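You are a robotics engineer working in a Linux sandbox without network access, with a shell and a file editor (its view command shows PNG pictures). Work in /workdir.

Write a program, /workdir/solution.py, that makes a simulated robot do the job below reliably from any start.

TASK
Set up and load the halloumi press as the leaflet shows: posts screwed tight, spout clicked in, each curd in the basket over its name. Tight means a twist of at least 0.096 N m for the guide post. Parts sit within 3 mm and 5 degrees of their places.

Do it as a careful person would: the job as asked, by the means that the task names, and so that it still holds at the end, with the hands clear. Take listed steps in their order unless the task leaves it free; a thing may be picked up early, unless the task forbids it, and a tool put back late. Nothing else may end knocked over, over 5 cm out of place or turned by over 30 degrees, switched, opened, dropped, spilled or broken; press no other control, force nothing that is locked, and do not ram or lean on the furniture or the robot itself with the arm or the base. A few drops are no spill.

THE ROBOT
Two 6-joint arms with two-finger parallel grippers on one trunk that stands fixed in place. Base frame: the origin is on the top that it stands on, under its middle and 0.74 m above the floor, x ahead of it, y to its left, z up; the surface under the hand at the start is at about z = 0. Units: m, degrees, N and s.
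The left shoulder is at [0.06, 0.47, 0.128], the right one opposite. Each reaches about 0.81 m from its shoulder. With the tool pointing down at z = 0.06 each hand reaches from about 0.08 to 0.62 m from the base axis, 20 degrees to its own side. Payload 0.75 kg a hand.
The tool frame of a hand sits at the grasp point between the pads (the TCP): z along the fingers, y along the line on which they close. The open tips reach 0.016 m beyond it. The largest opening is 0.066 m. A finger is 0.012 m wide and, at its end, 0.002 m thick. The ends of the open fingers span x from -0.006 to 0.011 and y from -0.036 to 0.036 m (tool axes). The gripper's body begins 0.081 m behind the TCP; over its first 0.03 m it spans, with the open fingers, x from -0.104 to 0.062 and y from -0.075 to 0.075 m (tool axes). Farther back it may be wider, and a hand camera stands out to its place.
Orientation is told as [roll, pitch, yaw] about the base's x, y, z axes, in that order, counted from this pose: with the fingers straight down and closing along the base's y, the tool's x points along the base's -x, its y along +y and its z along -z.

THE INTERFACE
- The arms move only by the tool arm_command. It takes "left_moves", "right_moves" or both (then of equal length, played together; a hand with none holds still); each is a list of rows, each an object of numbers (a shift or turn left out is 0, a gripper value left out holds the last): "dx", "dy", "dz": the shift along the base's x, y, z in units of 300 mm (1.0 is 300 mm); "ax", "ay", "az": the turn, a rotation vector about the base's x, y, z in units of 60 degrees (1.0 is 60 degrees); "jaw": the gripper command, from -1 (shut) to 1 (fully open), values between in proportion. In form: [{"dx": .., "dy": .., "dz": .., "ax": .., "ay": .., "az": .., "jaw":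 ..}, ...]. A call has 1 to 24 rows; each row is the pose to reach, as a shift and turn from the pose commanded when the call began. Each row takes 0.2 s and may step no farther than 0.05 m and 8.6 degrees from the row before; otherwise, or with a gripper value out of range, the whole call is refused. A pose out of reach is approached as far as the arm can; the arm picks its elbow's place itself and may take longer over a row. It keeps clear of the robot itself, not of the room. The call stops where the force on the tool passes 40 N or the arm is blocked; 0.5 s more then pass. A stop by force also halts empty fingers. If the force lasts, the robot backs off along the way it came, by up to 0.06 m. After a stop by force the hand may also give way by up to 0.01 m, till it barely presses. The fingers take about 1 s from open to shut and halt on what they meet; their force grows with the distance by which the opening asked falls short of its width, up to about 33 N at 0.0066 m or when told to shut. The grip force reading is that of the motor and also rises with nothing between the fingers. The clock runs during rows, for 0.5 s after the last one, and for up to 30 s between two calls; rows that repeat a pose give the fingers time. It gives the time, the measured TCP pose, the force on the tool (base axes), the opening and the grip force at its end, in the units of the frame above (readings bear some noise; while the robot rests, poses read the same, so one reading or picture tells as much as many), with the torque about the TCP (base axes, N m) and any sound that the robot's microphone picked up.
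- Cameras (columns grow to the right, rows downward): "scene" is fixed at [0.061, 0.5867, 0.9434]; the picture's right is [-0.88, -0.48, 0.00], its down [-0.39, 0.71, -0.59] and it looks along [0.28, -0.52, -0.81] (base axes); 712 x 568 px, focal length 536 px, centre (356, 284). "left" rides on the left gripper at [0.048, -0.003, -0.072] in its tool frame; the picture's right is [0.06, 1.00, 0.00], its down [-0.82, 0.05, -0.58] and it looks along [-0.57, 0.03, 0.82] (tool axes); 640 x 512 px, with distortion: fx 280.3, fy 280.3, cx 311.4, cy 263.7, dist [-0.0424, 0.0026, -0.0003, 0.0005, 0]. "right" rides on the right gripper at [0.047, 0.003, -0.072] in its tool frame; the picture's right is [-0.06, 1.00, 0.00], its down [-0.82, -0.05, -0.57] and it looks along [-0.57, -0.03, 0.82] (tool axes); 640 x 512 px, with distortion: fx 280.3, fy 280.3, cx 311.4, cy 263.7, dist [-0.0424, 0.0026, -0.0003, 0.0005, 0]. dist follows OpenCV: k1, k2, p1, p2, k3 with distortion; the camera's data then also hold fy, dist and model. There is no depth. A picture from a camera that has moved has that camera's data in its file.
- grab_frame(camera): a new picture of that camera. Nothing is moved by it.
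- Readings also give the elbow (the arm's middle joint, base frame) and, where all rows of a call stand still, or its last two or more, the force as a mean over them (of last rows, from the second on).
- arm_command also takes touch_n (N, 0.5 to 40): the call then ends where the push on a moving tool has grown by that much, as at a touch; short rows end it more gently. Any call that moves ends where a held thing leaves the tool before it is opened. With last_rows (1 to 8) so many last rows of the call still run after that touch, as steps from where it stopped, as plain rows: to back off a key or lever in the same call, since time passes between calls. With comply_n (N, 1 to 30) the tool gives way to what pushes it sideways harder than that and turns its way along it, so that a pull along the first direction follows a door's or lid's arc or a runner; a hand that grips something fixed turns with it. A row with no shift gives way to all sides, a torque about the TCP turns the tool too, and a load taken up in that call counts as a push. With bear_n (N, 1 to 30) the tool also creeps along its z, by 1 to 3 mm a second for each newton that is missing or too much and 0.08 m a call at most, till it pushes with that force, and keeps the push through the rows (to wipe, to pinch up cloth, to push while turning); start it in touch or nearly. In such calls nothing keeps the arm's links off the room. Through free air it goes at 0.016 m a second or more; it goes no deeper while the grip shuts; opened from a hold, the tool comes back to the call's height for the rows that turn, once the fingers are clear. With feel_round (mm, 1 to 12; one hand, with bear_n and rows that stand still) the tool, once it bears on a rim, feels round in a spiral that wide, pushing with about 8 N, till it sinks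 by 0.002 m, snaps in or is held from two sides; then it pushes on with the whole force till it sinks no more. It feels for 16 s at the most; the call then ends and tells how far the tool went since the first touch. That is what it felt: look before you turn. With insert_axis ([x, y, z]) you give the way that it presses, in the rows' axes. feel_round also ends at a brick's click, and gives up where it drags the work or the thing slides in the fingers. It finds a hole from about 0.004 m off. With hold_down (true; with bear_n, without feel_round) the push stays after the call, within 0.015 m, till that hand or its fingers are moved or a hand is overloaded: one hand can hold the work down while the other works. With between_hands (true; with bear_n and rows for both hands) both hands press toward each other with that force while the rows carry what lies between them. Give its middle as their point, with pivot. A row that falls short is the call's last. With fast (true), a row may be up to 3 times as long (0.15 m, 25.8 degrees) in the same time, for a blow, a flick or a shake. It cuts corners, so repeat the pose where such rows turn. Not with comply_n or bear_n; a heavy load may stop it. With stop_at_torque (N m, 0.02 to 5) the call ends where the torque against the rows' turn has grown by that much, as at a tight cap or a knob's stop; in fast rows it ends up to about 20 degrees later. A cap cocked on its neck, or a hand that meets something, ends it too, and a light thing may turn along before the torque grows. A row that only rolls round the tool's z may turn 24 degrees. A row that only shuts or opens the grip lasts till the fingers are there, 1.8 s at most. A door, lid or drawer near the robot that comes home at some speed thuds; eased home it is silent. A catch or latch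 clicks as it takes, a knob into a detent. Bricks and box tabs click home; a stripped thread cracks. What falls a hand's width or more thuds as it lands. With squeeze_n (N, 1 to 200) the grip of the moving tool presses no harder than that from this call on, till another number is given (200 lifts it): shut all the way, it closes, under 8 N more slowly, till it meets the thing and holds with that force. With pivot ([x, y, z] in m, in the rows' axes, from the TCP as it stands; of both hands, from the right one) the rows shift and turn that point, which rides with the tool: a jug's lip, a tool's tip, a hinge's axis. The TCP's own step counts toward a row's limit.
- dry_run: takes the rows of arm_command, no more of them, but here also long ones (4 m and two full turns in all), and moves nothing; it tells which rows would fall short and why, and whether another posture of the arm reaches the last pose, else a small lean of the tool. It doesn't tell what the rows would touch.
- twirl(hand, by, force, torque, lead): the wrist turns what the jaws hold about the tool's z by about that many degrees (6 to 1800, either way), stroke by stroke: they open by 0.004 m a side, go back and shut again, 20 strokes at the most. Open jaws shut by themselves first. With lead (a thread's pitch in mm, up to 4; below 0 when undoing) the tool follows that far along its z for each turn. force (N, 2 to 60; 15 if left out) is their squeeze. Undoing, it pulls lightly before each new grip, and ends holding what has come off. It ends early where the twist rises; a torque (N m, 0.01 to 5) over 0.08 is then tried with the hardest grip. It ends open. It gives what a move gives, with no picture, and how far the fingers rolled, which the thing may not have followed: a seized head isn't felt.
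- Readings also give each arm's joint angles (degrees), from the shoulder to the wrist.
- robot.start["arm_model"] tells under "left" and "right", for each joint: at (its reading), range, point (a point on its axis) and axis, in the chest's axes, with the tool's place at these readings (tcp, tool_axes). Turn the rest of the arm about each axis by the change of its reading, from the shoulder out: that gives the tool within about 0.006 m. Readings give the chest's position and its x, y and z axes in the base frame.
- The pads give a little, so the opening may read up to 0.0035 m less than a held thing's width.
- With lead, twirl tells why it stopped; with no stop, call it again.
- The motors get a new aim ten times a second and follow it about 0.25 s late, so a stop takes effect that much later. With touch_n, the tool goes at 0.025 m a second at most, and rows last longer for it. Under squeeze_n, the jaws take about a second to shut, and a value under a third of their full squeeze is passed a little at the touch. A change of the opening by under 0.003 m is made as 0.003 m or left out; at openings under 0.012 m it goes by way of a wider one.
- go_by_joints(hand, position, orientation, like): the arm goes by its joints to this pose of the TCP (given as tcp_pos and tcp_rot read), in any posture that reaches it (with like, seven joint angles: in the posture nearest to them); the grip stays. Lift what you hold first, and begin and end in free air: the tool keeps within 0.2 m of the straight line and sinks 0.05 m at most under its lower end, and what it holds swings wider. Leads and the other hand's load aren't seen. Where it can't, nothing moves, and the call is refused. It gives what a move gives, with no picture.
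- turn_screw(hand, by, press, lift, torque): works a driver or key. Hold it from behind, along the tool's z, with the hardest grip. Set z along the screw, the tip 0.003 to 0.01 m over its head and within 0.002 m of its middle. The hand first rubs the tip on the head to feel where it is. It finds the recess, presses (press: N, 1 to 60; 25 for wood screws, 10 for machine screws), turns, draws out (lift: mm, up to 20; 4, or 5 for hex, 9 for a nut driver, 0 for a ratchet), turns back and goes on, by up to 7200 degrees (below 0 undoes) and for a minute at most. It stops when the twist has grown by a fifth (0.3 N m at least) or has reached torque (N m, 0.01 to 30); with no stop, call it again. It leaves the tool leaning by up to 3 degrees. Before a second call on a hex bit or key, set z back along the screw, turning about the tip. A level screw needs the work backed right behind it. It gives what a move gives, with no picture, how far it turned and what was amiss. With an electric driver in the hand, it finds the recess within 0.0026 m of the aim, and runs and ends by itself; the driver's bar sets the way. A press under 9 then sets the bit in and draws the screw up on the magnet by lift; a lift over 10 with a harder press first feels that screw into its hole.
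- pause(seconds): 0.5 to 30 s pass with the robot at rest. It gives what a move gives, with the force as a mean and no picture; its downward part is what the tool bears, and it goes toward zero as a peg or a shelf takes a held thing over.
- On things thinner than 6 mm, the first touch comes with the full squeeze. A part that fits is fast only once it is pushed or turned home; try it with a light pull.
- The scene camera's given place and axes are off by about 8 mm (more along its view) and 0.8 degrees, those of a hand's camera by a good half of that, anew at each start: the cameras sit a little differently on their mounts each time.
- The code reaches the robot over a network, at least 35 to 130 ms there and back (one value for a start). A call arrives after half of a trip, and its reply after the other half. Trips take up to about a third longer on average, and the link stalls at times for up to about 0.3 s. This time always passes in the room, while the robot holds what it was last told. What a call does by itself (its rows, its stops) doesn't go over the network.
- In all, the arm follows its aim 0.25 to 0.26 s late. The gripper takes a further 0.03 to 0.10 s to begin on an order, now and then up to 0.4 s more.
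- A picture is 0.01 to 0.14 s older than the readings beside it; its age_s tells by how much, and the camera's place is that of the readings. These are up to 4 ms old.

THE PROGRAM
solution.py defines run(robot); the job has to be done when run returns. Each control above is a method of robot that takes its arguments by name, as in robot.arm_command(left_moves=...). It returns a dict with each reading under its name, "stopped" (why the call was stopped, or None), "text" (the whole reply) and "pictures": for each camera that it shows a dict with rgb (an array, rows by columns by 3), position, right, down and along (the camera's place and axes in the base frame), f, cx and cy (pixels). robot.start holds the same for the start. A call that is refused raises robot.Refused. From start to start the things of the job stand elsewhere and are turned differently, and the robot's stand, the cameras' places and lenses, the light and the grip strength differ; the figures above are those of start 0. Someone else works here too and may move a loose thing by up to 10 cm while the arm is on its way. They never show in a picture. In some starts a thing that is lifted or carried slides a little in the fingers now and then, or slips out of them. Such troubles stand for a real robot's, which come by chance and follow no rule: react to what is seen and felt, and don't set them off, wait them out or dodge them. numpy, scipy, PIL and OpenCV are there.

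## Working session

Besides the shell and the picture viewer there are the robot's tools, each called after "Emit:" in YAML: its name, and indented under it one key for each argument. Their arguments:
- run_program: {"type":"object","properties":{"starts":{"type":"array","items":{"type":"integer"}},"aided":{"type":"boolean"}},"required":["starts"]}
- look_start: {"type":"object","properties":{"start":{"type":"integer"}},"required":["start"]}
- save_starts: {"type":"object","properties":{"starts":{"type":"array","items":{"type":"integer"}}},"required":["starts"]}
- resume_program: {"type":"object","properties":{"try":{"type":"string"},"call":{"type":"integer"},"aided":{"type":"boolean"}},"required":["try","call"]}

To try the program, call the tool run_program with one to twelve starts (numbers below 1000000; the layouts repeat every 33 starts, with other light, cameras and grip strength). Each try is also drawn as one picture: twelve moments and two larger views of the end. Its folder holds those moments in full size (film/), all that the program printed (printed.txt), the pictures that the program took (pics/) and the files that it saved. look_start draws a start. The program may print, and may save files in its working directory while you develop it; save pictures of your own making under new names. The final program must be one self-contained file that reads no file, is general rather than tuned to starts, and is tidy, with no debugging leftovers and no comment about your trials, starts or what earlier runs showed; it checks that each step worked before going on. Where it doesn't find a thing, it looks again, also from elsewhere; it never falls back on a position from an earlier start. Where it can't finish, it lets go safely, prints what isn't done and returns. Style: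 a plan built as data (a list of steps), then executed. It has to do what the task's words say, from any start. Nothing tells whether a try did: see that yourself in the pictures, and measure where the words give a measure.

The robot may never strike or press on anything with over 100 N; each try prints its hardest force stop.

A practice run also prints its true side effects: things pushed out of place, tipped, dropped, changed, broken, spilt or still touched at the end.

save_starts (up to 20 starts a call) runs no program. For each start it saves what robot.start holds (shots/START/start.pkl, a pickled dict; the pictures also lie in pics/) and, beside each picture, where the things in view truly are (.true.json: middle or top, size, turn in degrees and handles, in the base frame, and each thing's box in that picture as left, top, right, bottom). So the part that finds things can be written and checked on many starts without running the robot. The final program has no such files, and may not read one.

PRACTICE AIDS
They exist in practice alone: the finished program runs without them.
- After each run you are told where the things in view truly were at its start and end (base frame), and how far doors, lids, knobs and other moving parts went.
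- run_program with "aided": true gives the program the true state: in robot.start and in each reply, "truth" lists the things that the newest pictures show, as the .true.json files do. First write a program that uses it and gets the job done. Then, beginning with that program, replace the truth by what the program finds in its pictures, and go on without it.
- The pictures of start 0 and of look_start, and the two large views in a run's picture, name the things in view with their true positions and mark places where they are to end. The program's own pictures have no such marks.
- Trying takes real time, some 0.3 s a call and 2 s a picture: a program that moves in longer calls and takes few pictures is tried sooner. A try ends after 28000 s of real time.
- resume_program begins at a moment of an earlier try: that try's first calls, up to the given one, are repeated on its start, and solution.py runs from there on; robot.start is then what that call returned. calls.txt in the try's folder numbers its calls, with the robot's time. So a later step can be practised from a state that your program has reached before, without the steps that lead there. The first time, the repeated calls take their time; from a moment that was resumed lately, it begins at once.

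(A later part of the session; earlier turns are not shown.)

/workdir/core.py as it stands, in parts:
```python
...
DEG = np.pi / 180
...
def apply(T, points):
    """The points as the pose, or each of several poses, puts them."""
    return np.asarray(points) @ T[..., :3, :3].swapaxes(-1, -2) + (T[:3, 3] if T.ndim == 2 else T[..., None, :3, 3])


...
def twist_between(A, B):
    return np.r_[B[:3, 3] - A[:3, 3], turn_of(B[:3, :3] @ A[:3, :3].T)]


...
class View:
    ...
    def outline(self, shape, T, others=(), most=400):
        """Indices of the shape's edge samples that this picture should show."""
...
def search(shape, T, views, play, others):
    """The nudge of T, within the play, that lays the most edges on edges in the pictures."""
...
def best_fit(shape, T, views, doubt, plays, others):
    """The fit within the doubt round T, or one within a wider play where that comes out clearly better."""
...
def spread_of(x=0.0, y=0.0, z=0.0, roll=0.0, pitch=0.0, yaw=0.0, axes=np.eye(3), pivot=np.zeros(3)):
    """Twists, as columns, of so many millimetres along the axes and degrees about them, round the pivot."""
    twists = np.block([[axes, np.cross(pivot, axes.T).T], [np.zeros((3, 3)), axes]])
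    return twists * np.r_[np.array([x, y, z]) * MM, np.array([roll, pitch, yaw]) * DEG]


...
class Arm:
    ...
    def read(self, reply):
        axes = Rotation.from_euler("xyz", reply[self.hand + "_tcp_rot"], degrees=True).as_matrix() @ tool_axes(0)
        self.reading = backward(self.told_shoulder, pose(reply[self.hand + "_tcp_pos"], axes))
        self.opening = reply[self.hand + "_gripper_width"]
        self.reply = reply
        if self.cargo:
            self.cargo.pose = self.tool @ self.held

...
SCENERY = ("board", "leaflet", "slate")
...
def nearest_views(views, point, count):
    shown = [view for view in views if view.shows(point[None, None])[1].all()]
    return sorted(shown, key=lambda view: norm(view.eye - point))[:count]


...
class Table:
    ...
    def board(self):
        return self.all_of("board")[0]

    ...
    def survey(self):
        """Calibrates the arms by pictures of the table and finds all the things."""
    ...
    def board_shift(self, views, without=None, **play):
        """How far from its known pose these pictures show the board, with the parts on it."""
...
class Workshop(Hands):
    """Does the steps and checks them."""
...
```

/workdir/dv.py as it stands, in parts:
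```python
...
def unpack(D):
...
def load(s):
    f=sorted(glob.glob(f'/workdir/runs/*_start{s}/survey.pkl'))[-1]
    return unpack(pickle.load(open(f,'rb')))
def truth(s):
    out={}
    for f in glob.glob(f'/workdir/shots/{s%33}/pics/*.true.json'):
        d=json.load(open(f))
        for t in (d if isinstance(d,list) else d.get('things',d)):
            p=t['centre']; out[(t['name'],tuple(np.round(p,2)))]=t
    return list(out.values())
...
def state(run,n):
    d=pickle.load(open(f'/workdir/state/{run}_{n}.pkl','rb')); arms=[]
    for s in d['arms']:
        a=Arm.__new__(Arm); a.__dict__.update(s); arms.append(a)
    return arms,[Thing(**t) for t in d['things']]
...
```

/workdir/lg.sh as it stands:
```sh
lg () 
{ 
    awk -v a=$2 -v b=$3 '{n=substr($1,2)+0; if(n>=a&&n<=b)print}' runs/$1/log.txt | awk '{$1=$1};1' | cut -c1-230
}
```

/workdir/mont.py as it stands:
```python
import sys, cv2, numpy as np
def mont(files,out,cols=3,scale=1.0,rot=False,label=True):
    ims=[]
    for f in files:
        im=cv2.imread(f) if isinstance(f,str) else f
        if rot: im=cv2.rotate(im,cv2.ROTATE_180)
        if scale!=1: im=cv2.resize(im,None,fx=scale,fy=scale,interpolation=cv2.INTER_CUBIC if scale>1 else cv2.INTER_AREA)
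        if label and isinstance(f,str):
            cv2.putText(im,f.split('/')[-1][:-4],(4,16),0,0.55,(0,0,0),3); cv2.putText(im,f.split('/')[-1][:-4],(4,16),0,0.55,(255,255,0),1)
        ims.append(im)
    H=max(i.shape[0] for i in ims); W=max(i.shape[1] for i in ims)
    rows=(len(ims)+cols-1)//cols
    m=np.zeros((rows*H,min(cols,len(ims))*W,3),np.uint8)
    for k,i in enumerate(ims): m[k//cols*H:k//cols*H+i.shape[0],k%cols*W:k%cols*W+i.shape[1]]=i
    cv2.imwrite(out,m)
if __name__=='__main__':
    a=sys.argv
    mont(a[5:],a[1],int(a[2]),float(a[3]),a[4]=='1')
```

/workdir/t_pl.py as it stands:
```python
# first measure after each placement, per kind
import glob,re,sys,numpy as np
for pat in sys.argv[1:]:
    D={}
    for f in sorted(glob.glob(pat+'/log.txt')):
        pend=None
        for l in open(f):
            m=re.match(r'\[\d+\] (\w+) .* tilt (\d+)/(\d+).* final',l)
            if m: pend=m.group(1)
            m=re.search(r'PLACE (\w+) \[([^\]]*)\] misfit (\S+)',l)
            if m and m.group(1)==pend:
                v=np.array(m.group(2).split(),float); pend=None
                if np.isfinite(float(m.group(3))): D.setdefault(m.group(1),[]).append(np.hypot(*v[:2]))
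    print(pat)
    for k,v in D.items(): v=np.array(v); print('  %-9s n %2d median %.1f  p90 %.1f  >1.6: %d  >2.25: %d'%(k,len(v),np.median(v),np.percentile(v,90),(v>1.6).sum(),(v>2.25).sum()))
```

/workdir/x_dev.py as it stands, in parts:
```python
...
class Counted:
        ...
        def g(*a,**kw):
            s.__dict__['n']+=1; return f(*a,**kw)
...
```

```bash
cd /workdir && . ./lg.sh; lg 033_start78 132 171 | cut -c1-260; echo; lg 033_start74 1195 1240 | grep -v "merit\|sight\|locate_board\|stray" | cut -c1-220; echo; for s in 75 76 80 81; do echo == $s;  awk '/STEP 3/,/STEP 4/' runs/033_start$s/log.txt | grep "lower to 0\|press\|snap\|BALK" | awk '{$1=$1};1' | sed 's/lateral.* z /z /' | cut -c1-150 | awk '/press/{p=$0; next} {if(p)print p; p=""; print} END{if(p)print p}'; done; cd runs/033_start78/ov; python3 /workdir/mont.py /workdir/m.png 4 0.7 0 0137_* 0152_* 0171_* 0206* 0226*
```

```text
[132] fit_in_hand post found 0.95 moved [ 0.2 0.3 0.3 0.2 -0.3 0.3]
[137] fit_in_hand post found 0.95 moved [-0.3 -0.3 0. 0.1 -0.3 0.2]
[137] aim board found 0.90 moved [ 2.3 0.1 -0.3 -0. -0. -0. ]
[146] settle [ 2.5 0.4 -9. ] -> [-0.1 -0.3 -0.6 -0.2 -0.1 0.1] in 9 trace [-0.2 -0.8 -2.1 -0.3 -0. 2.4 -0.3 -0.5 -1.4 0. -1. -3.8 -0.2 -1.1 -0.1 0.3 -1.4 -2. -0.4 -1.1 -4.8 -0.1 -0.3 -0.6]
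[150] lower to 0: 8.1 lateral [-0.4 0.1 -0.2 -0.9 -0.3 -0.6 -1.8 -1.6] z [-1. -3.3 -5.7 -8.1] rot [-0.1 0.2 0.3] w 16.6 f 32.9 F [-0.1 0.8 -0.4] M [-0.05, -0.04, -0.05]
[152] fit_in_hand post found 0.94 moved [-0.1 0.1 0.1 0.1 -0.3 0.1]
[152] aim board found 0.81 moved [ 2.5 0.2 0. 0. -0. -0.1]
[155] settle [ -1.2 -0.9 -13.9] -> [ 0. 0.1 0.5 -0.1 0.2 0.1] in 3
[160] lower to 0: 7.7 lateral [-0.1 -0.7 -0.1 -0. -0.7 -1.2 -0.6 -0.7 -1.3 -1. ] z [-2. -2.5 -6.2 -6.2 -6.2] rot [ 0.1 -0. 0.1] w 16.8 f 33.1 F [ 6.6 13.1 1.8] M [-0.08, 0.14, -0.07]
[171] sight post found 0.18 moved [ 0.3 -0.1 -0.5 0. 0. -0. ]
[171] merit 0.16
[171] TROUBLE step 0 the post isn't where it was
[171] -- free_hands

[1195] lower to 10: 9.5 lateral [ 0.3 0.7 -0.2 -0.2 1.3 -0.3 -0.3 0. 0.4 -0.4] z [-2.2 -1.2 -0.6 -1.4 -0. ] rot [-0.2 -0. -0.2] w 22.8 f 32.1 F [-0.9 1.7 -1.4] M [0.03, 0.07, 0.01]
[1195] settle [ 0.4 -0.4 -0. ] -> [ 0.4 -0.4 -0. -0.2 -0. -0.2] in 0
[1200] lower to 0: 0.6 lateral [-0.3 0.1 -0.3 -0.7 -0.3 -0.7 0.4 0.4 0.3 0.5] z [-1.6 -1.1 -2.7 -2.7 -4.6] rot [ 0.2 0.2 -0.2] w 22.8 f 31.8 F [ 2.2 -5.7 3.4] M [0.16, 0.13, 0.0]
[1201] press -10 [ 0.2 -0.1 0.1 -0. 0.1 0.1] w 22.8 f 31.6 F [ 0.9 -1.2 4.8] M [0.07, -0.1, -0.07]
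[1202] press -15 [ 0.2 -0.5 0.2 -0.1 -0.1 -0. ] w 22.8 f 32.6 F [-0.2 -0.4 9. ] M [0.18, 0.0, -0.02]
[1203] press -20 [-0. -0.2 0.4 -0. 0.1 0. ] w 22.8 f 32.0 F [ 3.4 -6.4 13.7] M [0.19, -0.11, -0.05]
[1204] press -25 [ 0. -0.2 0.4 -0.2 -0.1 -0.2] w 22.8 f 32.3 F [-3. 4.5 13.3] M [-0.04, -0.17, -0.1]
[1205] press -30 [ 0.1 -0.7 0.5 -0.3 -0.1 0.1] w 22.8 f 32.2 F [-3.4 6.4 16. ] M [0.01, -0.31, -0.12]
[1206] press -35 [ 0.2 -0.8 0.7 -0.1 0.1 0.1] w 22.8 f 32.2 F [-2.3 4.3 19.5] M [0.07, -0.25, -0.09]
[1207] !! heard: snap
[1207] press -40 [ 0.1 -0.5 2. -0.3 -0.2 -0.2] w 22.8 f 32.6 F [ 0.8 -2. 26.7] M [0.11, -0.14, -0.06]
[1221] measure board found 0.85 moved [ 0. 0.2 0.2 0. -0.1 0.2]
[1221] measure board found 0.87 moved [-0.1 0. -0.1 -0. -0.1 -0. ]
[1221] measure board found 0.86 moved [-0.5 -0.3 0.6 0. -0. 0. ]
[1221] measure spout found 0.73 moved [-0.1 -0.2 -0.3 -0.3 -0.1 0.3]
[1221] PLACE spout [ 0.1 0.2 -0.3 0.3 0.1 0.3] misfit 0.08 board [481.8 8.2] 3.71
[1221] === STEP 4 basket
[1221] SAVED
[1221] basket [338.5 445.5 17.9] left tilt 8/8 pinch [ 0. -0. 32.] cost 6.2 -> [475.4 107. 86. ] final
[1229] settle [-0.1 -0. -0.8] -> [-0.1 -0. -0.8 -0. 0.2 -0.3] in 0
[1231] settle [ 0.4 -0.5 -1.2] -> [ 0.4 -0.5 -1.2 -0. -0.2 -0.1] in 0
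[1232] grip w 55.7 f 10.0 F [ 1.4 -0.1 -1.3] M [0.05, 0.03, 0.02]
[1234] fit_in_hand basket found 0.97 moved [-0.2 0.2 0.3 -0. 0.1 0. ]
[1240] fit_in_hand basket found 0.97 moved [-0.7 -0.2 -0.2 0. 0.1 -0. ]
[1240] aim board found 0.86 moved [ 0.2 0.5 0.3 -0. -0. -0. ]

== 75
[451] lower to 0: 2.3 z [ 1.1 -3.3 -2.3 -4.3 -6.3] rot [0.3 0.3 0.5] w 22.8 f 32.6 F [0.6 0.8 1.9] M [-0.02, 0.11, -0.1]
[455] press -25 [ 0.6 0.4 0.5 0.2 -0.1 0.1] w 22.8 f 31.6 F [-1.2 -1.7 15.1] M [0.1, -0.01, 0.08]
[456] !! heard: snap
[456] press -30 [ 0.3 0.1 1.8 -0.1 -0.2 0.3] w 22.8 f 32.4 F [-3.4 -4.4 15.4] M [0.34, -0.08, -0.08]
== 76
[473] lower to 0: 2.2 z [-1.2 -1.8 -3. -3.2 -2.5 -3. -3.7 -6.2] rot [ 0.5 0.4 -0.1] w 22.7 f 33.1 F [ -7.3 -10.1 -1.5] M [0.05, -0.09, 0.01]
[479] press -35 [ 0.1 0.2 1.1 0.2 -0.2 -0.2] w 22.7 f 32.2 F [ 3. 3.4 21.8] M [-0.13, 0.09, -0.07]
[480] !! heard: snap
[480] press -40 [ 0.1 0.8 2. 0. -0.3 0. ] w 22.7 f 33.3 F [-1.2 -1.4 20.8] M [0.04, 0.04, -0.05]
== 80
[565] lower to 0: 1.5 z [-0.4 -3.1 -3. -1.6 -3.4 -5.5] rot [-0.2 0.5 -0.4] w 22.8 f 33.3 F [-0.3 0.7 3.2] M [-0.07, 0.04, -0.11]
[574] press -50 [-0.5 -0.5 0.9 -0.2 -0. -0.1] w 22.8 f 33.0 F [-1.5 5.2 32.8] M [-0.07, -0.18, -0.17]
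[585] lower to 0: 0.5 z [ 1. -1.1 -2.5] rot [ 0.4 -0.1 -0.1] w 22.8 f 33.5 F [-2.4 -0.1 1.8] M [0.13, -0.06, -0.06]
[644] lower to 0: 5.6 z [-0.6 -4. -4. -4. -5.6] rot [ 0. 0.5 -0.3] w 22.8 f 33.0 F [ 2.1 -5.1 1.8] M [0.06, -0.11, 0.06]
[662] lower to 0: 2.0 z [ 2.6 0.8 -0.8 -1.9 -2. -3.9 -6. ] rot [ 0.3 0.5 -0.1] w 22.8 f 33.0 F [ 3.5 -7. 3.4] M [0.15, 0.1, 0.02]
[670] press -45 [-0.4 -0.6 -0. 0. -0.2 0.3] w 22.8 f 33.4 F [-3.4 11.1 26.6] M [0.0, -0.16, -0.24]
[671] BALK left stopped in row 5 (left hand): the force on the tool passed its limit at 40 N (the readings are from after the stop); the commanded pos
[673] BALK left out of reach q [-67.6 54.6 13.6 42.2 84.1 -66.4] tcp [423.8 -62.7 236.4] w 22.8 f 33.4 F [-3.3 6.4 -1.4] M [-0.08, -0.03, -0.02]
[679] lower to 0: -1.7 z [1.7] rot [ 0.1 -0.3 -0.1] w 22.8 f 32.8 F [-1.6 3.2 -1.1] M [-0.19, -0.03, 0.08]
[727] lower to 0: 4.9 z [-2.7 -2.4 -3.7 -3.9 -4.9] rot [0. 0.9 0.4] w 22.8 f 33.1 F [0.6 1.3 0.2] M [0.02, 0.09, -0.11]
[744] lower to 0: 4.4 z [-1. -3.9 -3.7 -3.8 -4.3 -6.4] rot [0.2 0.4 0.3] w 22.8 f 33.2 F [-4. -5.1 1.3] M [0.15, 0.03, -0.04]
[764] lower to 0: 0.3 z [-2.5 -3.1 -2.8 -2.6 -3.5 -4.3] rot [-0. -0.1 0.3] w 22.8 f 33.1 F [1.6 2.5 1.1] M [0.09, 0.03, -0.1]
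[767] press -20 [ 0.6 0.8 0.2 0.2 0. -0.1] w 22.8 f 33.1 F [-1.4 -1.3 10.1] M [0.12, -0.17, 0.1]
[768] !! heard: snap
[768] press -25 [ 0.6 0.3 1.2 0.1 -0.2 0. ] w 22.8 f 32.9 F [ 2.6 3.3 16.6] M [-0.02, 0.08, -0.01]
== 81
[446] lower to 0: 4.9 z [ 0.9 -0.2 -4.9] rot [-0.3 -0.1 -0.5] w 22.8 f 32.8 F [ 2.2 -2.9 1.5] M [0.05, -0.07, -0.03]
[463] lower to 0: 2.2 z [ 1.3 -0.1 -2.1 -4.1 -6.2] rot [ 0.1 0.4 -0.2] w 22.8 f 33.0 F [ 1.7 -3.6 2.2] M [0.16, 0.13, 0.03]
[466] press -20 [ 0.3 -0.6 0.8 -0.1 -0.1 -0.2] w 22.8 f 32.7 F [ 0.2 0.8 12.7] M [0.07, -0.02, -0.02]
[467] !! heard: snap
[467] press -25 [-0. -0.9 1.7 -0.3 0.1 -0.3] w 22.8 f 33.0 F [ 1.2 -4.2 16.4] M [0.04, -0.14, 0.09]
```

View /workdir/m.png

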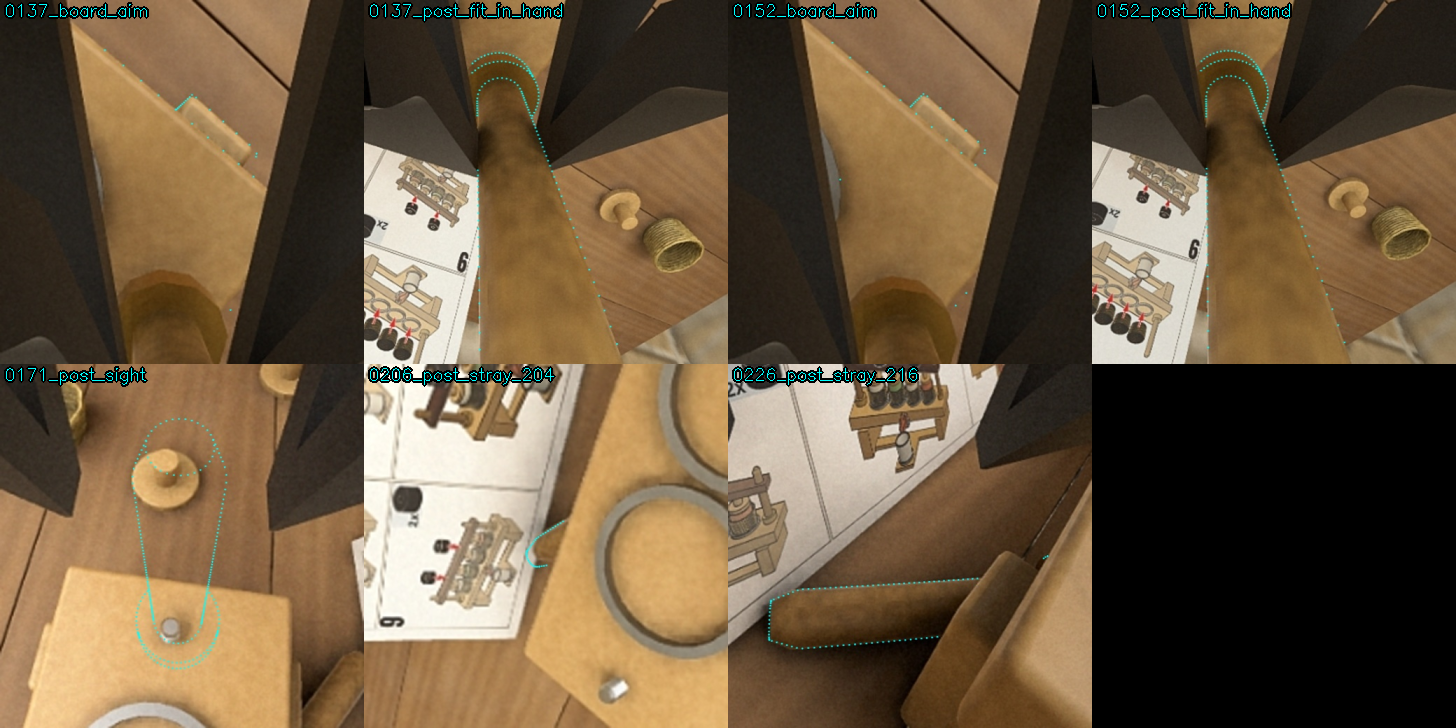

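```bash
cd /workdir && cat src/e_calibration.py; cat > t_cal.py <<'E'
from dv import *
import re,sys
for f in sorted(glob.glob('state/03[0-9]_start*_*.pkl'),key=lambda f:(f.rsplit('_',1)[0],int(re.search(r'_(\d+)\.pkl',f).group(1)))):
    run=f[6:].rsplit('_',1)[0]
    if run==globals().get('last'): continue
    last=run; s=int(run.split('start')[1])
    arms,things=state(run,int(re.search(r'_(\d+)\.pkl',f).group(1)))
    try: tr=[t for t in truth(s) if 'board' in t['name']][0]
    except Exception as e: print(run,'no truth'); continue
    b=[t for t in things if t.kind=='board'][0]; mid=apply(b.pose,[-.03975,0,0])
    print(run,np.round((mid[:2]-tr['centre'][:2])*1e3,1),*[np.round(a.offsets/DEG,1) for a in arms],np.round((arms[0].shoulder-arms[0].told_shoulder)*1e3,1))
E
python3 t_cal.py
```

```text
# ---------------------------------------------------------------- calibration
# Joint offsets and camera mounts, by bundle adjustment of features that several pictures share.

ARM_DOUBT = np.r_[[2 * DEG] * 6, [8 * MM] * 3, [0.5 * DEG] * 3]
PICTURE_DOUBT = np.repeat([0.2 * MM, 0.03 * DEG], 3)
TABLE_DOUBT = 3 * MM


def features_of(view):
    sift = cv2.SIFT_create(1500, contrastThreshold=0.015, enable_precise_upscale=True)
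    marks, looks = sift.detectAndCompute(cv2.cvtColor(view.rgb, cv2.COLOR_RGB2GRAY), view.clear_mask())
    if len(marks) < 2:
        return np.zeros((2, 2)), np.zeros((2, 128), np.float32)
    return view.undistort([mark.pt for mark in marks]), np.sqrt(looks / looks.sum(1, keepdims=True))


def matches_between(first, second):
    distance = np.sqrt(2 - 2 * (first[1] @ second[1].T).clip(0, 1))
    nearest, ranked = distance.argmin(1), np.partition(distance, 1, axis=1)
    mutual = distance.argmin(0)[nearest] == np.arange(len(nearest))
    kept = np.flatnonzero(mutual & (ranked[:, 0] < 0.8 * ranked[:, 1]))
    if len(kept) >= 15:
        agree = cv2.findEssentialMat(first[0][kept], second[0][nearest[kept]], np.eye(3), cv2.USAC_MAGSAC, 0.999, 0.003)[1]
        if agree is not None and agree.sum() >= 15:
            return np.c_[kept, nearest[kept]][agree[:, 0] > 0]
    return np.zeros((0, 2), int)


def feature_tracks(views):
    """For each sighting of a shared feature: the picture, the feature, and its ray in the camera's axes."""
    features = [features_of(view) for view in views]
    first = np.cumsum([0] + [len(rays) for rays, _ in features])
    stances = np.array([np.r_[view.eye + 0.2 * view.pose[:3, 2], 0.1 * view.pose[:3, 2]] for view in views])
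    pairs = {tuple(sorted((i, j))) for i, stance in enumerate(stances) for j in norm(stances - stance).argsort()[1:15]}
    links = np.vstack([matches_between(features[i], features[j]) + first[[i, j]] for i, j in sorted(pairs)])
    graph = sparse.coo_matrix((np.ones(len(links)), links.T), shape=(first[-1],) * 2)
    track = sparse.csgraph.connected_components(graph, directed=False)[1]
    picture = np.repeat(np.arange(len(views)), np.diff(first))
    sightings = np.bincount(track)
    pictures = np.bincount(np.unique(np.c_[track, picture], axis=0)[:, 0])
    kept = ((sightings >= 2) & (sightings == pictures))[track]
    rays = np.vstack([rays for rays, _ in features])
    return picture[kept], np.unique(track[kept], return_inverse=True)[1], rays[kept]


def sums_by(index, values):
    sums = np.zeros((index.max() + 1, *values.shape[1:]))
    np.add.at(sums, index, values)
    return sums


def triangulate(cameras, track, rays):
    ways = unit(np.einsum("nij,nj->ni", cameras[:, :3, :3], np.c_[rays, np.ones(len(rays))]))
    across = np.eye(3) - ways[:, :, None] * ways[:, None]
    return np.linalg.solve(sums_by(track, across) + 1e-9 * np.eye(3), sums_by(track, across @ cameras[:, :3, 3:]))[..., 0]


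def calibrate(arms, views):
    """Sets each arm's offsets and mount, with the table at z = 0. Gives the median error in pixels."""
    for arm in arms:
        seen = [twist_between(arm.told_mount, mount) for mount in arm.mounts_seen]
        arm.told_mount = nudged(arm.told_mount, np.median(seen, 0))
    for view in views:
        view.locate()
    picture, track, rays = feature_tracks(views)
    doubt = np.r_[np.tile(ARM_DOUBT, len(arms)), np.tile(PICTURE_DOUBT, len(views)), TABLE_DOUBT]
    errors, size = np.zeros(len(doubt)), 6 * len(views)
    for k, arm in enumerate(arms):
        errors[12 * k:12 * k + 12] = np.r_[arm.offsets, twist_between(arm.told_mount, arm.mount)]
    for round_, scale in enumerate([30, 20, 10, 10, 5, 5, 3, 2, 1, 1, 0.6, 0.5, 0.5, 0.5, 0.5, 0.5]):
        cameras, chain = [], np.c_[np.zeros((size, 12 * len(arms))), np.eye(size), np.arange(size) % 6 == 2]
        for i, view in enumerate(views):
            at = 12 * arms.index(view.arm)
            tool, points, axes = forward(view.arm.told_shoulder + errors[-1] * UP, view.reading + errors[at:at + 6])
            camera = tool @ nudged(view.arm.told_mount, errors[at + 6:at + 12])
            cameras.append(nudged(camera, errors[12 * len(arms) + 6 * i:][:6]))
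            chain[6 * i:6 * i + 6, at:at + 12] = np.c_[np.c_[np.cross(axes, camera[:3, 3] - points), axes].T,
                                                       np.kron(np.eye(2), tool[:3, :3])]
        cameras = np.array(cameras)[picture]
        if round_ in (0, 2, 4, 6):
            marks = triangulate(cameras, track, rays)
        reach = marks[track] - cameras[:, :3, 3]
        local = np.einsum("nji,nj->ni", cameras[:, :3, :3], reach)
        depth = local[:, 2:].clip(0.02)
        miss = (local[:, :2] / depth - rays) * views[0].focal
        weight = ((0.04 < depth) & (depth < 1.5)) / np.hypot(1, norm(miss)[:, None] / scale) / max(0.6 * scale, 0.3)
        by_mark = np.concatenate([np.broadcast_to(np.eye(2), (len(rays), 2, 2)), -(local[:, :2] / depth)[..., None]], 2)
        by_mark = by_mark @ cameras[:, :3, :3].transpose(0, 2, 1) * (weight * views[0].focal / depth)[..., None]
        slopes = np.concatenate([-by_mark, np.cross(by_mark, reach[:, None]), by_mark], 2)
        columns = np.c_[6 * picture[:, None] + np.arange(6), size + 3 * track[:, None] + np.arange(3)]
        jacobian = sparse.csr_matrix((slopes.ravel(), np.repeat(columns, 2, 0).ravel(), np.arange(2 * len(rays) + 1) * 9))
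        hessian, gradient = (jacobian.T @ jacobian).tocsr(), jacobian.T @ (miss * weight).ravel()
        blocks = sums_by(track, by_mark.transpose(0, 2, 1) @ by_mark) + 100 * np.eye(3)
        if round_ >= 10:
            height = marks[:, 2]
            sure = (np.linalg.inv(blocks)[:, 2, 2] < (2 * MM) ** 2) & (np.abs(height) < (8 if round_ < 13 else 3) * MM)
            pull = sure / (MM ** 2 + height ** 2)
            blocks[:, 2, 2] += pull
            gradient[size + 2::3] += pull * height
        loose = sparse.bsr_matrix((np.linalg.inv(blocks), np.arange(len(marks)), np.arange(len(marks) + 1))).tocsr()
        coupling = hessian[:size, size:]
        reduced = (hessian[:size, :size] - coupling @ loose @ coupling.T).toarray()
        step = -np.linalg.solve(chain.T @ reduced @ chain + np.diag(doubt ** -2),
                                chain.T @ (gradient[:size] - coupling @ (loose @ gradient[size:])) + errors / doubt ** 2)
        errors += step
        marks -= (loose @ (gradient[size:] + coupling.T @ (chain @ step))).reshape(-1, 3)
    for k, arm in enumerate(arms):
        arm.offsets, arm.mount = errors[12 * k:12 * k + 6], nudged(arm.told_mount, errors[12 * k + 6:12 * k + 12])
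        arm.shoulder = arm.told_shoulder + errors[-1] * UP
    for view in views:
        view.locate()
    return float(np.median(norm(miss)))


030_start22 [2.1 1.6] [ 0.1  0.2 -0.3  0.3  0.2 -2.3] [ 0.4  0.1 -0.  -0.8 -1.  -1.7] [0.  0.  0.8]
030_start23 [-0.1  1.4] [-0.3 -0.5 -0.4  1.6  1.2  1.2] [ 0.5 -0.5  0.3 -0.8 -1.   1.5] [ 0.   0.  -1.7]
030_start25 [-6.  -5.4] [ 0.3  0.4 -0.3 -2.4  0.7  1.2] [ 0.2  0.2  0.5 -2.1  1.3 -2.1] [0.  0.  1.1]
030_start26 [-2.1 -4.6] [ 0.  -0.5  0.  -2.  -0.7  0.9] [-1.  -0.6  0.6  1.2  1.1  0. ] [ 0.   0.  -2.4]
030_start27 [-5.3  1.8] [-1.9  0.5 -0.1  5.3  0.6 -3. ] [-0.9  0.3 -0.1  2.5  1.6  0.3] [0.  0.  0.7]
030_start29 [ 1.4 -3.2] [ 0.   0.1 -0.1 -1.3 -1.4  0.9] [-0.1 -0.2  0.4 -0.8 -0.6  0.3] [ 0.   0.  -0.8]
030_start30 [ 8.2 -1.7] [-0.   0.4 -0.5 -0.1 -2.1 -4.8] [-0.  -0.2  0.1 -0.  -2.3  3.8] [0.  0.  0.2]
030_start31 [-1.1 -3.7] [-0.1  0.3 -0.3 -1.2 -1.  -1.2] [ 0.5 -0.1 -0.2 -2.8  1.4  2.6] [ 0.   0.  -0.9]
031_start11 [ 5.1 -2.5] [ 0.3  0.  -0.4 -1.2 -1.1 -2.3] [ 0.4 -0.2  0.2 -2.2 -1.2  1.8] [0.  0.  0.4]
031_start13 [-2.9  1.9] [ 1.8 -0.2 -0.2 -4.1  1.7 -0.3] [-0.2 -0.4  0.2  1.8 -0.5 -2.1] [ 0.   0.  -2.5]
031_start18 [-4.4  1.7] [ 0.2  0.4 -0.1  0.3  1.2  1.8] [ 0.5  0.2  0.1 -0.9 -0.2 -3.3] [0.  0.  0.7]
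031_start19 [ 4.2 -2.4] [-0.9 -0.2  0.   1.2 -2.  -2.1] [-0.4 -0.2 -0.3  0.   0.2 -2.8] [ 0.   0.  -1.5]
031_start21 [-1.4 -7.1] [-2.3  0.1 -0.4  3.2 -1.7 -0.7] [-2.6 -0.5 -0.3  4.   3.8  0.5] [ 0.   0.  -2.4]
031_start26 [-1.9 -4.4] [ 0.  -0.5  0.  -1.9 -0.7  0.9] [-1.  -0.5  0.5  1.3  1.1  0. ] [ 0.   0.  -2.4]
031_start31 [-0.3 -4. ] [-0.1  0.3 -0.3 -1.2 -1.  -1.2] [ 0.4 -0.1 -0.2 -2.8  1.3  2.5] [ 0.   0.  -0.2]
031_start32 [ 2.1 -5. ] [ 0.8 -0.3  0.1 -3.8 -1.6 -2.9] [ 1.4 -0.  -0.  -5.5  0.3 -1.8] [ 0.   0.  -0.1]
031_start5 [-2.6  0.7] [-0.9 -0.1 -0.5  2.9  2.   1.1] [-0.4 -0.3 -0.   1.5  0.8  5.5] [ 0.   0.  -1.6]
031_start7 [-1.   3.4] [ 1.7 -0.4  0.6 -2.4  0.9  0.3] [ 1.6  0.  -0.1 -2.5 -1.8  1.3] [ 0.  0. -0.]
032_start1 [-0.9  0.8] [ 0.8 -0.3  0.1 -1.7  0.8  1.5] [-0.1 -0.5  0.5  0.8 -0.9  2.6] [ 0.   0.  -0.7]
032_start13 [-2.8  1.6] [ 1.8 -0.3 -0.2 -4.1  1.7 -0.3] [-0.2 -0.4  0.1  1.8 -0.4 -2. ] [ 0.   0.  -2.3]
032_start18 [-4.7  1.7] [ 0.1  0.4 -0.   0.3  1.1  1.8] [ 0.5  0.3 -0.1 -0.9 -0.1 -3.3] [ 0.   0.  -0.4]
032_start2 [-2.6 -0.3] [ 0.5  0.2 -0.1 -1.1  1.  -0.2] [ 0.4  0.3 -0.1 -0.8  0.  -1.6] [ 0.   0.  -1.1]
032_start24 [-5.4  3.3] [ 0.9 -0.3  0.3 -0.8  2.7  0.5] [ 1.  -0.2  0.  -1.3  0.4  2.5] [ 0.   0.  -0.9]
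032_start3 [ 0.1 -3.6] [-1.3  0.4 -0.1  1.5 -2.5 -1.1] [-1.2  0.4  0.1  1.1  1.3  1.3] [0.  0.  2.7]
032_start4 [-7.1 -0.8] [-0.4  0.1  0.1  0.7  1.4  1. ] [-0.2 -0.2  0.1  0.6  2.7 -3.2] [ 0.   0.  -0.4]
032_start6 [-2.8  2.5] [-0.2  0.2 -0.3  1.5  1.5 -0.7] [ 0.4  0.2 -0.3  0.1 -0.1  0.5] [ 0.   0.  -1.7]
032_start7 [-0.7  3.4] [ 1.7 -0.3  0.5 -2.4  0.9  0.3] [ 1.6  0.  -0.2 -2.5 -1.8  1.3] [ 0.   0.  -0.6]
033_start34 [-2.7  1.2] [ 0.9 -0.4  0.2 -1.7  0.8  0.5] [ 0.  -0.5  0.3  0.8 -0.8  2.2] [ 0.   0.  -2.5]
033_start35 [-0.7  0.8] [ 0.6  0.2 -0.2 -1.1  0.9  0.9] [ 0.5  0.4 -0.2 -0.8  0.  -1.4] [0.  0.  1.1]
033_start36 [-2.2 -4.3] [-1.3  0.4  0.   1.5 -2.6 -0.8] [-1.2  0.3  0.2  1.2  1.2  2.1] [ 0.  0. -0.]
033_start37 [-7.5 -0.4] [-0.4  0.1  0.   0.7  1.5  0.8] [-0.2 -0.2  0.   0.5  2.7 -3.5] [ 0.   0.  -0.7]
033_start39 [-3.   2.9] [-0.2  0.2 -0.3  1.5  1.5 -0.3] [ 0.4  0.2 -0.3  0.1 -0.1  0.2] [ 0.   0.  -1.4]
033_start74 [-0.3 -1.1] [-0.8 -0.  -0.3  2.2  0.4  1.5] [-0.2 -0.3  0.1  0.4  0.1 -2.3] [ 0.  0. -0.]
033_start75 [-0.5 -5.9] [-0.8  0.1 -0.3 -0.3 -1.7 -6. ] [-1.7 -0.3  0.4  2.3  1.4 -1.7] [0. 0. 0.]
033_start76 [-3.5  2.4] [ 0.1 -0.5  0.5  0.6  1.5 -1.3] [-0.3 -0.4 -0.1  2.3  0.5  1.3] [ 0.  0. -2.]
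033_start78 [-5.6  4.4] [-0.5  0.8  0.   3.2  2.1  0.6] [ 0.7  0.4 -0.  -0.3 -0.3  1.7] [0.  0.  2.1]
033_start80 [ 6.3 -2.5] [-0.2  0.6 -1.2  0.3 -1.3 -0.7] [ 1.   0.4 -0.  -4.  -1.9  1. ] [0.  0.  0.4]
033_start81 [-2.3 -1.8] [ 0.4  0.2 -0.3 -1.4  1.1  0.9] [ 0.7 -0.1 -0.1 -2.2  0.8 -0.8] [0.  0.  0.2]
```

```bash
cd /workdir && for d in runs/03[23]_start*; do echo -n "$d "; grep "locate_board board\|measure board" $d/log.txt | sed 's/.*moved \[//; s/\]//' | awk '{z+=$3; zz+=$3*$3; n++} END{if(n) printf "n %d z %.1f sd %.1f", n, z/n, sqrt(zz/n-z*z/n/n)}'; grep "aim board" $d/log.txt | sed 's/.*moved \[//; s/\]//' | awk '{z+=$3; h=sqrt($1*$1+$2*$2); H+=h; if(h>m)m=h; n++} END{if(n) printf "  aim z %.1f lat mean %.1f max %.1f", z/n, H/n, m}'; echo; done; grep "locate_board board" runs/033_start78/log.txt | cut -c1-100 | sed -n 3,8p
cat > t_78.py <<'E'
from dv import *
arms,views=load(78); A,things=state('033_start78',119)
b=[t for t in things if t.kind=='board'][0]; others=[t for t in things if t is not b]
for v in views:
    if len(v.outline(b.shape,b.pose,others))>150:
        T,f=best_fit(b.shape,b.pose,[v],spread_of(1.5,1.5,1.5,.1,.1,.3),[spread_of(5,5,5)],others); print(v.arm.hand,np.round(v.eye,2),'%.2f'%f,twist_between(b.pose,T)[:3]*1e3)
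T,f=best_fit(b.shape,b.pose,nearest_views(views,b.centre,10),spread_of(3,3,3,1,1,1),[spread_of(5,5,5)],others); print(f,twist_between(b.pose,T)*np.repeat([1e3,57.3],3))
E
python3 t_78.py
```

```text
runs/032_start1 n 84 z 0.4 sd 0.3  aim z 0.0 lat mean 1.2 max 1.5
runs/032_start13 n 125 z -1.0 sd 0.4  aim z -1.0 lat mean 1.2 max 3.4
runs/032_start18 n 146 z -2.6 sd 0.4  aim z -2.6 lat mean 0.7 max 2.9
runs/032_start2 n 32 z -2.3 sd 0.4  aim z -2.2 lat mean 0.8 max 1.3
runs/032_start24 n 146 z -0.5 sd 0.3  aim z -0.3 lat mean 0.6 max 1.3
runs/032_start3 n 45 z -0.8 sd 0.4  aim z -0.5 lat mean 0.8 max 1.1
runs/032_start4 n 79 z -0.9 sd 0.3  aim z -0.8 lat mean 0.4 max 1.1
runs/032_start6 n 162 z -1.6 sd 0.6  aim z -1.6 lat mean 0.8 max 1.4
runs/032_start7 n 146 z -0.7 sd 0.4  aim z -0.7 lat mean 0.6 max 1.7
runs/033_start34 n 47 z -1.2 sd 0.4  aim z -1.3 lat mean 0.5 max 0.8
runs/033_start35 n 65 z -1.1 sd 0.2  aim z -0.8 lat mean 0.7 max 1.1
runs/033_start36 n 40 z -2.6 sd 0.5  aim z -2.5 lat mean 0.9 max 1.4
runs/033_start37 n 70 z -1.2 sd 0.4  aim z -0.5 lat mean 0.5 max 1.1
runs/033_start39 n 88 z -1.8 sd 0.3  aim z -2.0 lat mean 1.1 max 1.8
runs/033_start74 n 146 z 0.7 sd 0.3  aim z 0.5 lat mean 0.9 max 1.4
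runs/033_start75 n 137 z -0.4 sd 0.5  aim z -0.4 lat mean 0.7 max 1.4
runs/033_start76 n 132 z 0.1 sd 0.4  aim z 0.2 lat mean 1.1 max 1.9
runs/033_start78 n 18 z -3.5 sd 0.1  aim z -0.1 lat mean 2.4 max 2.5
runs/033_start80 n 143 z -1.9 sd 0.6  aim z -1.7 lat mean 1.1 max 3.6
runs/033_start81 n 127 z -0.0 sd 0.3  aim z 0.1 lat mean 0.6 max 1.3
[236]     locate_board board found 0.85 moved [ 0.6  0.1 -3.5  0.1  0.1  0. ]
[236]     locate_board board found 0.87 moved [ 0.3 -0.2 -3.5  0.1  0.1 -0. ]
[246]     locate_board board found 0.91 moved [ 0.3 -0.2 -3.4  0.1  0.1  0. ]
[246]     locate_board board found 0.91 moved [ 0.4 -0.2 -3.4  0.1  0.1  0. ]
[256]     locate_board board found 0.89 moved [ 0.4 -0.  -3.6  0.   0.1  0. ]
[256]     locate_board board found 0.88 moved [ 0.4 -0.1 -3.6  0.   0.1 -0. ]
left [0.3  0.25 0.33] 0.85 [ 0.46  0.2  -1.43]
left [0.37 0.14 0.32] 0.95 [ 1.09 -0.15 -2.36]
left [0.19 0.08 0.31] 0.87 [ 0.46 -0.27 -2.4 ]
left [0.19 0.14 0.32] 0.86 [ 0.23 -0.53 -1.01]
right [ 0.21 -0.28  0.35] 0.92 [-0.07 -1.39 -2.44]
right [ 0.29 -0.23  0.34] 0.84 [ 1.08 -0.28 -3.18]
right [ 0.37 -0.12  0.32] 0.95 [ 1.46 -0.69 -3.53]
right [ 0.18 -0.06  0.31] 0.86 [ 1.49 -0.29 -3.43]
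right [ 0.18 -0.13  0.31] 0.84 [ 0.98 -0.35 -2.08]
0.8885854482650757 [ 0.56 -0.82 -3.28 -0.23  0.66 -0.16]
```

```bash
cd /workdir && cat > t_lev.py <<'E'
from dv import *
import re
for run in sorted(glob.glob('runs/03[23]_start*')):
    run=run[5:]; n=min(int(re.search(r'_(\d+)\.pkl',f).group(1)) for f in glob.glob(f'state/{run}_*.pkl'))
    arms,views=unpack(pickle.load(open(f'runs/{run}/survey.pkl','rb'))); A,things=state(run,n)
    s=Workshop.__new__(Workshop); s.things=[t for t in things if t.kind in SCENERY]
    Z=[float(re.search(r'moved \[\s*\S+\s+\S+\s+(\S+)',l).group(1)) for l in open(f'runs/{run}/log.txt') if 'measure board' in l or 'locate_board board' in l]
    sh=s.board_shift(nearest_views(views,s.board.centre,8),x=4,y=4,z=5); c=s.board.centre
    print(run,'%.1f'%np.mean(Z),(apply(sh,c)-c)*1e3,flush=True)
E
python3 t_lev.py | tr '\n' ';'; echo; . ./lg.sh; lg 033_start80 540 566 | grep "aim\|in_hand"; lg 033_start80 640 765 | grep "aim\|lower to 0" | cut -c1-70; echo;  lg 033_start37 235 525 | grep -v "settle\|merit 0\|merit 1\|peek\|locate_board" | sed 's/lateral.* z /z /' | cut -c1-150 | head -50
```

```text
032_start1 0.4 [-0.01 -0.    0.03];032_start13 -1.0 [ 0.55 -0.29 -1.  ];032_start18 -2.6 [ 1.41 -0.68 -3.42];032_start2 -2.3 [ 1.32  0.98 -2.36];032_start24 -0.5 [ 0.28  0.02 -0.48];032_start3 -0.8 [ 0.23 -0.01 -0.47];032_start4 -0.9 [ 0.31  0.01 -0.56];032_start6 -1.6 [ 0.85  0.27 -1.53];032_start7 -0.7 [ 0.52  0.42 -1.14];033_start34 -1.2 [ 1.04 -0.16 -1.68];033_start35 -1.1 [ 0.37  0.05 -0.74];033_start36 -2.6 [ 1.84 -0.14 -2.79];033_start37 -1.2 [ 0.59  0.03 -1.06];033_start39 -1.8 [ 0.88  0.09 -1.65];033_start74 0.7 [-0.28  0.04  0.52];033_start75 -0.4 [ 0.   -0.01 -0.  ];033_start76 0.1 [-0.54  0.55  0.96];033_start78 -3.5 [ 1.28 -0.52 -3.04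];033_start80 -1.9 [ 1.74  0.93 -2.97];033_start81 -0.0 [-0.05  0.01  0.02];
[542] fit_in_hand spout found 0.97 moved [ 0.1 0.5 -0.8 -0.1 0.1 -0.1]
[548] fit_in_hand spout found 0.90 moved [ 0.6 -0.2 -0.1 -0.1 -0.1 0.1]
[548] aim board found 0.92 moved [ 0.2 1. -2.8 0.1 0.1 -0.1]
[644] lower to 0: 5.6 lateral [-0.5 0.1 -0.7 0.9 -0.6 1.1 -0.8 1.6 -0.
[646] aim board found 0.85 moved [ 1. 3.5 -2.8 0.1 0.1 -0.3]
[662] lower to 0: 2.0 lateral [-1.2 -0.9 -0.8 -0.7 0.1 -0.8 -0.6 -0.6 
[679] lower to 0: -1.7 lateral [-0.1 0.5] z [1.7] rot [ 0.1 -0.3 -0.1]
[711] aim board found 0.95 moved [-0.7 -0.3 -1.8 0. 0.1 -0.3]
[727] lower to 0: 4.9 lateral [ 0.2 -1.4 0.1 -0.5 -0.1 -1.4 -0.2 -0.6 
[729] aim board found 0.95 moved [-0.3 0.2 -1.8 0.1 0. -0.3]
[744] lower to 0: 4.4 lateral [-0.2 -0.8 0.2 -1.1 0.1 -1.6 0.2 -1.4 0.
[746] aim board found 0.93 moved [-0.5 0.2 -1.8 0.1 0. -0.3]
[764] lower to 0: 0.3 lateral [ 1.2 0.5 -0.1 0.6 -0.2 -0.6 -0.1 -1.8 0

[240] measure board found 0.88 moved [ 0.3 -0.3 -1.1 -0.1 0.1 0. ]
[240] measure board found 0.92 moved [ 0.1 -0.3 -0.9 -0. 0. 0. ]
[240] measure board found 0.88 moved [ 0.3 0.2 -1.4 -0. 0. 0.1]
[240] measure basket found 0.96 moved [-0.7 0.4 -0.9 -0. 0.1 0. ]
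[240] PLACE basket [-0.7 0.4 -0.9 -0. 0.1 0. ] misfit 0.31 board [479.7 55.7] -5.04
[240] curd plain [ 443.3 -234.9 25.4] right tilt 3/8 pinch [ 0. 0. 43.] cost 8.7 -> [150. -50. 0.]
[244] sight curd found 1.00 moved [ 0.3 0.1 -0.6 0. 0. 0. ]
[249] sight curd found 0.91 moved [-0.2 0.4 -0.1 0. 0. 0. ]
[251] grip w 45.6 f 5.6 F [1.2 0.3 1.1] M [-0.01, 0.01, -0.01]
[252] BALK right stopped in row 4 (right hand): the held thing left the tool; the commanded pose is now the measured one q [ 30.3 20.3 91.5 2.8 65. -1
[252] !! stopped in row 4 (right hand): the held thing left the tool; the commanded pose is now the measured one
[252] TROUBLE step 8 the right arm was stopped: stopped in row 4 (right hand): the held thing left the tool; the commanded pose is now the measured on
[252] -- free_hands
[262] -- find_again curd
[310] measure board found 0.83 moved [ 0.6 -0. -1.1 0. -0. -0.1]
[310] measure board found 0.90 moved [-0.1 -0.4 -0.7 0. 0. 0.1]
[310] measure board found 0.84 moved [-0.2 0.3 -1.6 -0. -0. -0.1]
[310] measure basket found 0.92 moved [-0.9 0.5 -0.8 0. 0. 0. ]
[310] PLACE basket [-0.9 0.4 -0.8 0. 0. 0. ] misfit 0.37 board [480.2 56.1] -5.10
[310] curd plain [ 441.1 -232.4 26.3] right tilt 9/8 pinch [ 0. 0. 43.] cost 8.7 -> [150. -50. 0.]
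[314] sight curd found 1.00 moved [ 0.2 -0.3 -0.5 0. 0. 0. ]
[316] sight curd found 1.00 moved [ 0. -0.1 -0.3 0. 0. 0. ]
[318] grip w 47.4 f 5.9 F [ 2.4 0.9 -0.4] M [-0.07, 0.06, 0.01]
[320] fit_in_hand curd found 0.99 moved [-0.6 0.2 0.7 0.1 0.1 -0. ]
[322] DROP curd [209.9 -69.4 94.3] lean 4
[323] BALK right the held thing left the tool q [70.9 12.4 93.3 -3.8 69.5 65.3] tcp [212.1 -69.4 128.2] w 66.0 f 0.1 F [ 0.7 -0.1 -0.1] M [-0.12, -0.0
[323] TROUBLE step 8 the right arm was stopped: the held thing left the tool
[323] -- free_hands
[335] -- find_again curd
[377] find_again curd found 0.65 moved [ 0.1 1. 1.6 0. -0. -0. ]
[387] measure board found 0.83 moved [ 0.5 -0.1 -1.4 0. -0.1 -0.1]
[387] measure board found 0.89 moved [-0.2 -0.5 -0.7 -0. 0. 0.1]
[387] measure board found 0.85 moved [-0.2 0.2 -1.9 -0. -0. -0. ]
[387] measure basket found 0.93 moved [-0.9 0.5 -0.8 -0.1 0. -0. ]
[387] PLACE basket [-0.9 0.4 -0.8 -0.1 0. -0. ] misfit 0.36 board [479.9 56.2] -5.14
[387] curd plain [115. -5.8 23.1] left tilt 54/41 pinch [ 0. 0. 23.] cost 20.5 -> [113.1 130. 20.6]
[393] sight curd found 1.00 moved [ 0.3 -0.2 0.2 -0. -0. 0. ]
[396] sight curd found 0.88 moved [ 0.1 0.2 0.1 -0. -0. 0. ]
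[398] grip w 45.3 f 3.6 F [-0.8 2. -0.4] M [0.02, -0.1, 0.07]
[400] fit_in_hand curd found 0.86 moved [-1.3 0.4 -0. -0. -1.1 0. ]
[405] fit_in_hand curd found 0.96 moved [ 0.5 0.2 -0.6 -0.1 0.1 0.1]
[408] lower to 0: -0.2 z [0.1 0.2] rot [-0.2 0.3 -0.2] w 45.3 f 3.7 F [-1.4 -1.1 -1.6] M [-0.03, 0.03, -0.01]
[414] curd plain [135.3 130.2 22.5] left tilt 31/54 pinch [ 0. 0. 23.] cost 11.8 -> [488.3 155. 89.7] final
[421] sight curd found 0.95 moved [ 1.2 0.6 0.9 0. -0. -0.5]
[424] sight curd found 1.00 moved [-0.2 0. -0.7 0. -0. -0.1]
[426] grip w 44.3 f 5.5 F [-2.1 2.4 0.1] M [-0.06, -0.07, 0.12]
[428] fit_in_hand curd found 0.96 moved [-0.1 0.5 0.1 0. -0. -0.1]
[433] fit_in_hand curd found 0.91 moved [-1. -0.6 0.4 0. -0.1 -0.1]
[433] aim board found 0.81 moved [ 0.1 -0.5 -0.4 -0. 0. -0.1]
[445] lower to 0: 16.8 z [ 1.3 -0.4 -0.3 0.6 0.4 0.7 -3. -6.8 -6.8 -6.9] rot [ 0.9 -0.3 0.4] w 44.0 f 5.1 F [ 0.2 -0.3 2.9] M [-0.0
```

```bash
cd /workdir && cat > t_cg.py <<'E'
import re,glob,sys,numpy as np
for f in sorted(glob.glob(sys.argv[1]+'/log.txt')):
    L=open(f).read().split('\n'); out=[]
    for i,l in enumerate(L):
        m=re.match(r'\[(\d+)\] curd \w+ \[([^\]]*)\] (\w+) tilt (\d+)/(\d+) pinch \[([^\]]*)\]',l)
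        if not m or float(m.group(6).split()[2])<40: continue
        s='%s z%.0f t%s/%s'%(m.group(1),float(m.group(2).split()[2]),m.group(4),m.group(5)); first=True
        for k in L[i+1:i+60]:
            if re.match(r'\[\d+\] (curd|===)',k): break
            if (g:=re.search(r'grip w (\S+)',k)): s+=' w'+g.group(1)
            if (g:=re.search(r'fit_in_hand curd found \S+ moved \[([^\]]*)\]',k)) and first: s+=' in%s'%np.round(np.array(g.group(1).split(),float)[[0,2,4]],1); first=False
            if 'BALK' in k: s+=' BALK'
            if (g:=re.search(r'lower to 0: (\S+)',k)) and 'final' in l: s+=' h'+g.group(1)
            if (g:=re.search(r'PLACE curd \[([^\]]*)\]',k)): s+=' off%.1f'%np.hypot(*np.array(g.group(1).split(),float)[:2]); break
        out.append(s)
    print(f[5:-8]); [print('   ',re.sub(' +',' ',o)) for o in out]
E
python3 t_cg.py 'runs/033_start[78]*'; python3 t_pl.py 'runs/032_*' 'runs/033_*'
```

```text
033_start74
    1416 z27 t48/48 w47.1 in[-1.1 0.2 -0.3] BALK
    1563 z22 t32/32 w47.6 in[-0.2 0.6 0. ] h-0.6 off2.0
    1637 z22 t40/40 w47.4 in[-0.3 -0.3 -0. ] h-0.1 off0.2
    1706 z22 t32/32 w47.6 in[-0.4 0.3 -0.1] h0.2 off1.2
    1781 z22 t32/32 w47.4 in[-0.2 0.5 -0. ] h0.0 off1.4
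033_start75
    728 z22 t48/48 w47.3 in[ 0. -0.1 -0.2] h0.4 off0.2
    800 z22 t32/32 w47.6 in[-0.2 0.2 -0.1] h-0.3 off0.8
    860 z27 t24/24 w47.6 in[-0.1 0.3 -0. ] h0.1 off2.1
    936 z112 t24/24 w47.6 in[-1.1 0.6 -0.2] h0.6 off0.6
    994 z22 t32/32 w47.3 in[-0.4 0.4 0. ] h-0.7 off0.7
033_start76
    717 z27 t40/40 w47.3 in[-0. -0.1 -0.1] h0.6 off1.0
    785 z27 t20/32 w47.6 in[-0.2 0.2 0. ] h0.4 off0.6
    849 z22 t16/16 w47.5 in[-0.1 0.4 -0.1] h0.7 off1.1
    908 z22 t0/0 w47.3 in[-0.5 -0.1 -0.2] h0.6 off0.5
033_start78
033_start80
    1003 z22 t40/40 w47.5 in[-0.3 0.3 -0.3] h0.4 off0.5
    1073 z22 t32/32 w47.5 in[-1.4 0.4 -0.2] h-0.1 off1.0
    1143 z22 t32/32 w47.5 in[-0.2 0.1 -0.1] h0.2 off0.9
    1212 z22 t24/24 w47.1 in[-0.2 0.2 -0. ] h-1.1 off0.1
033_start81
    703 z27 t40/40 w47.2 in[-0.4 0.2 -0.2] h0.7 off1.2
    758 z22 t24/24 w47.6 in[-0.5 0.2 -0. ] h-0.2 off0.1
    821 z22 t16/16 w47.6 in[-0.1 0. 0. ] h0.1 off1.7
    887 z22 t24/24 w47.4 in[0. 0.5 0. ] h0.2 off1.3
runs/032_*
  spout     n  7 median 0.3  p90 0.4  >1.6: 0  >2.25: 0
  basket    n 30 median 0.9  p90 1.5  >1.6: 2  >2.25: 0
  post      n 10 median 0.4  p90 0.6  >1.6: 0  >2.25: 0
  cup       n  6 median 0.8  p90 1.0  >1.6: 0  >2.25: 0
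  curd      n 24 median 1.0  p90 2.2  >1.6: 6  >2.25: 3
  follower  n 26 median 1.2  p90 3.0  >1.6: 9  >2.25: 5
  beam      n  5 median 0.7  p90 1.2  >1.6: 0  >2.25: 0
  weight    n  9 median 1.1  p90 1.9  >1.6: 3  >2.25: 0
runs/033_*
  post      n 13 median 0.4  p90 0.7  >1.6: 0  >2.25: 0
  cup       n  7 median 0.7  p90 1.0  >1.6: 0  >2.25: 0
  basket    n 36 median 0.5  p90 1.6  >1.6: 4  >2.25: 1
  curd      n 24 median 0.8  p90 1.6  >1.6: 3  >2.25: 0
  spout     n  5 median 0.2  p90 0.3  >1.6: 0  >2.25: 0
  follower  n 21 median 0.6  p90 1.2  >1.6: 1  >2.25: 0
  beam      n  5 median 0.6  p90 1.0  >1.6: 0  >2.25: 0
  weight    n 10 median 1.4  p90 1.7  >1.6: 3  >2.25: 0
```

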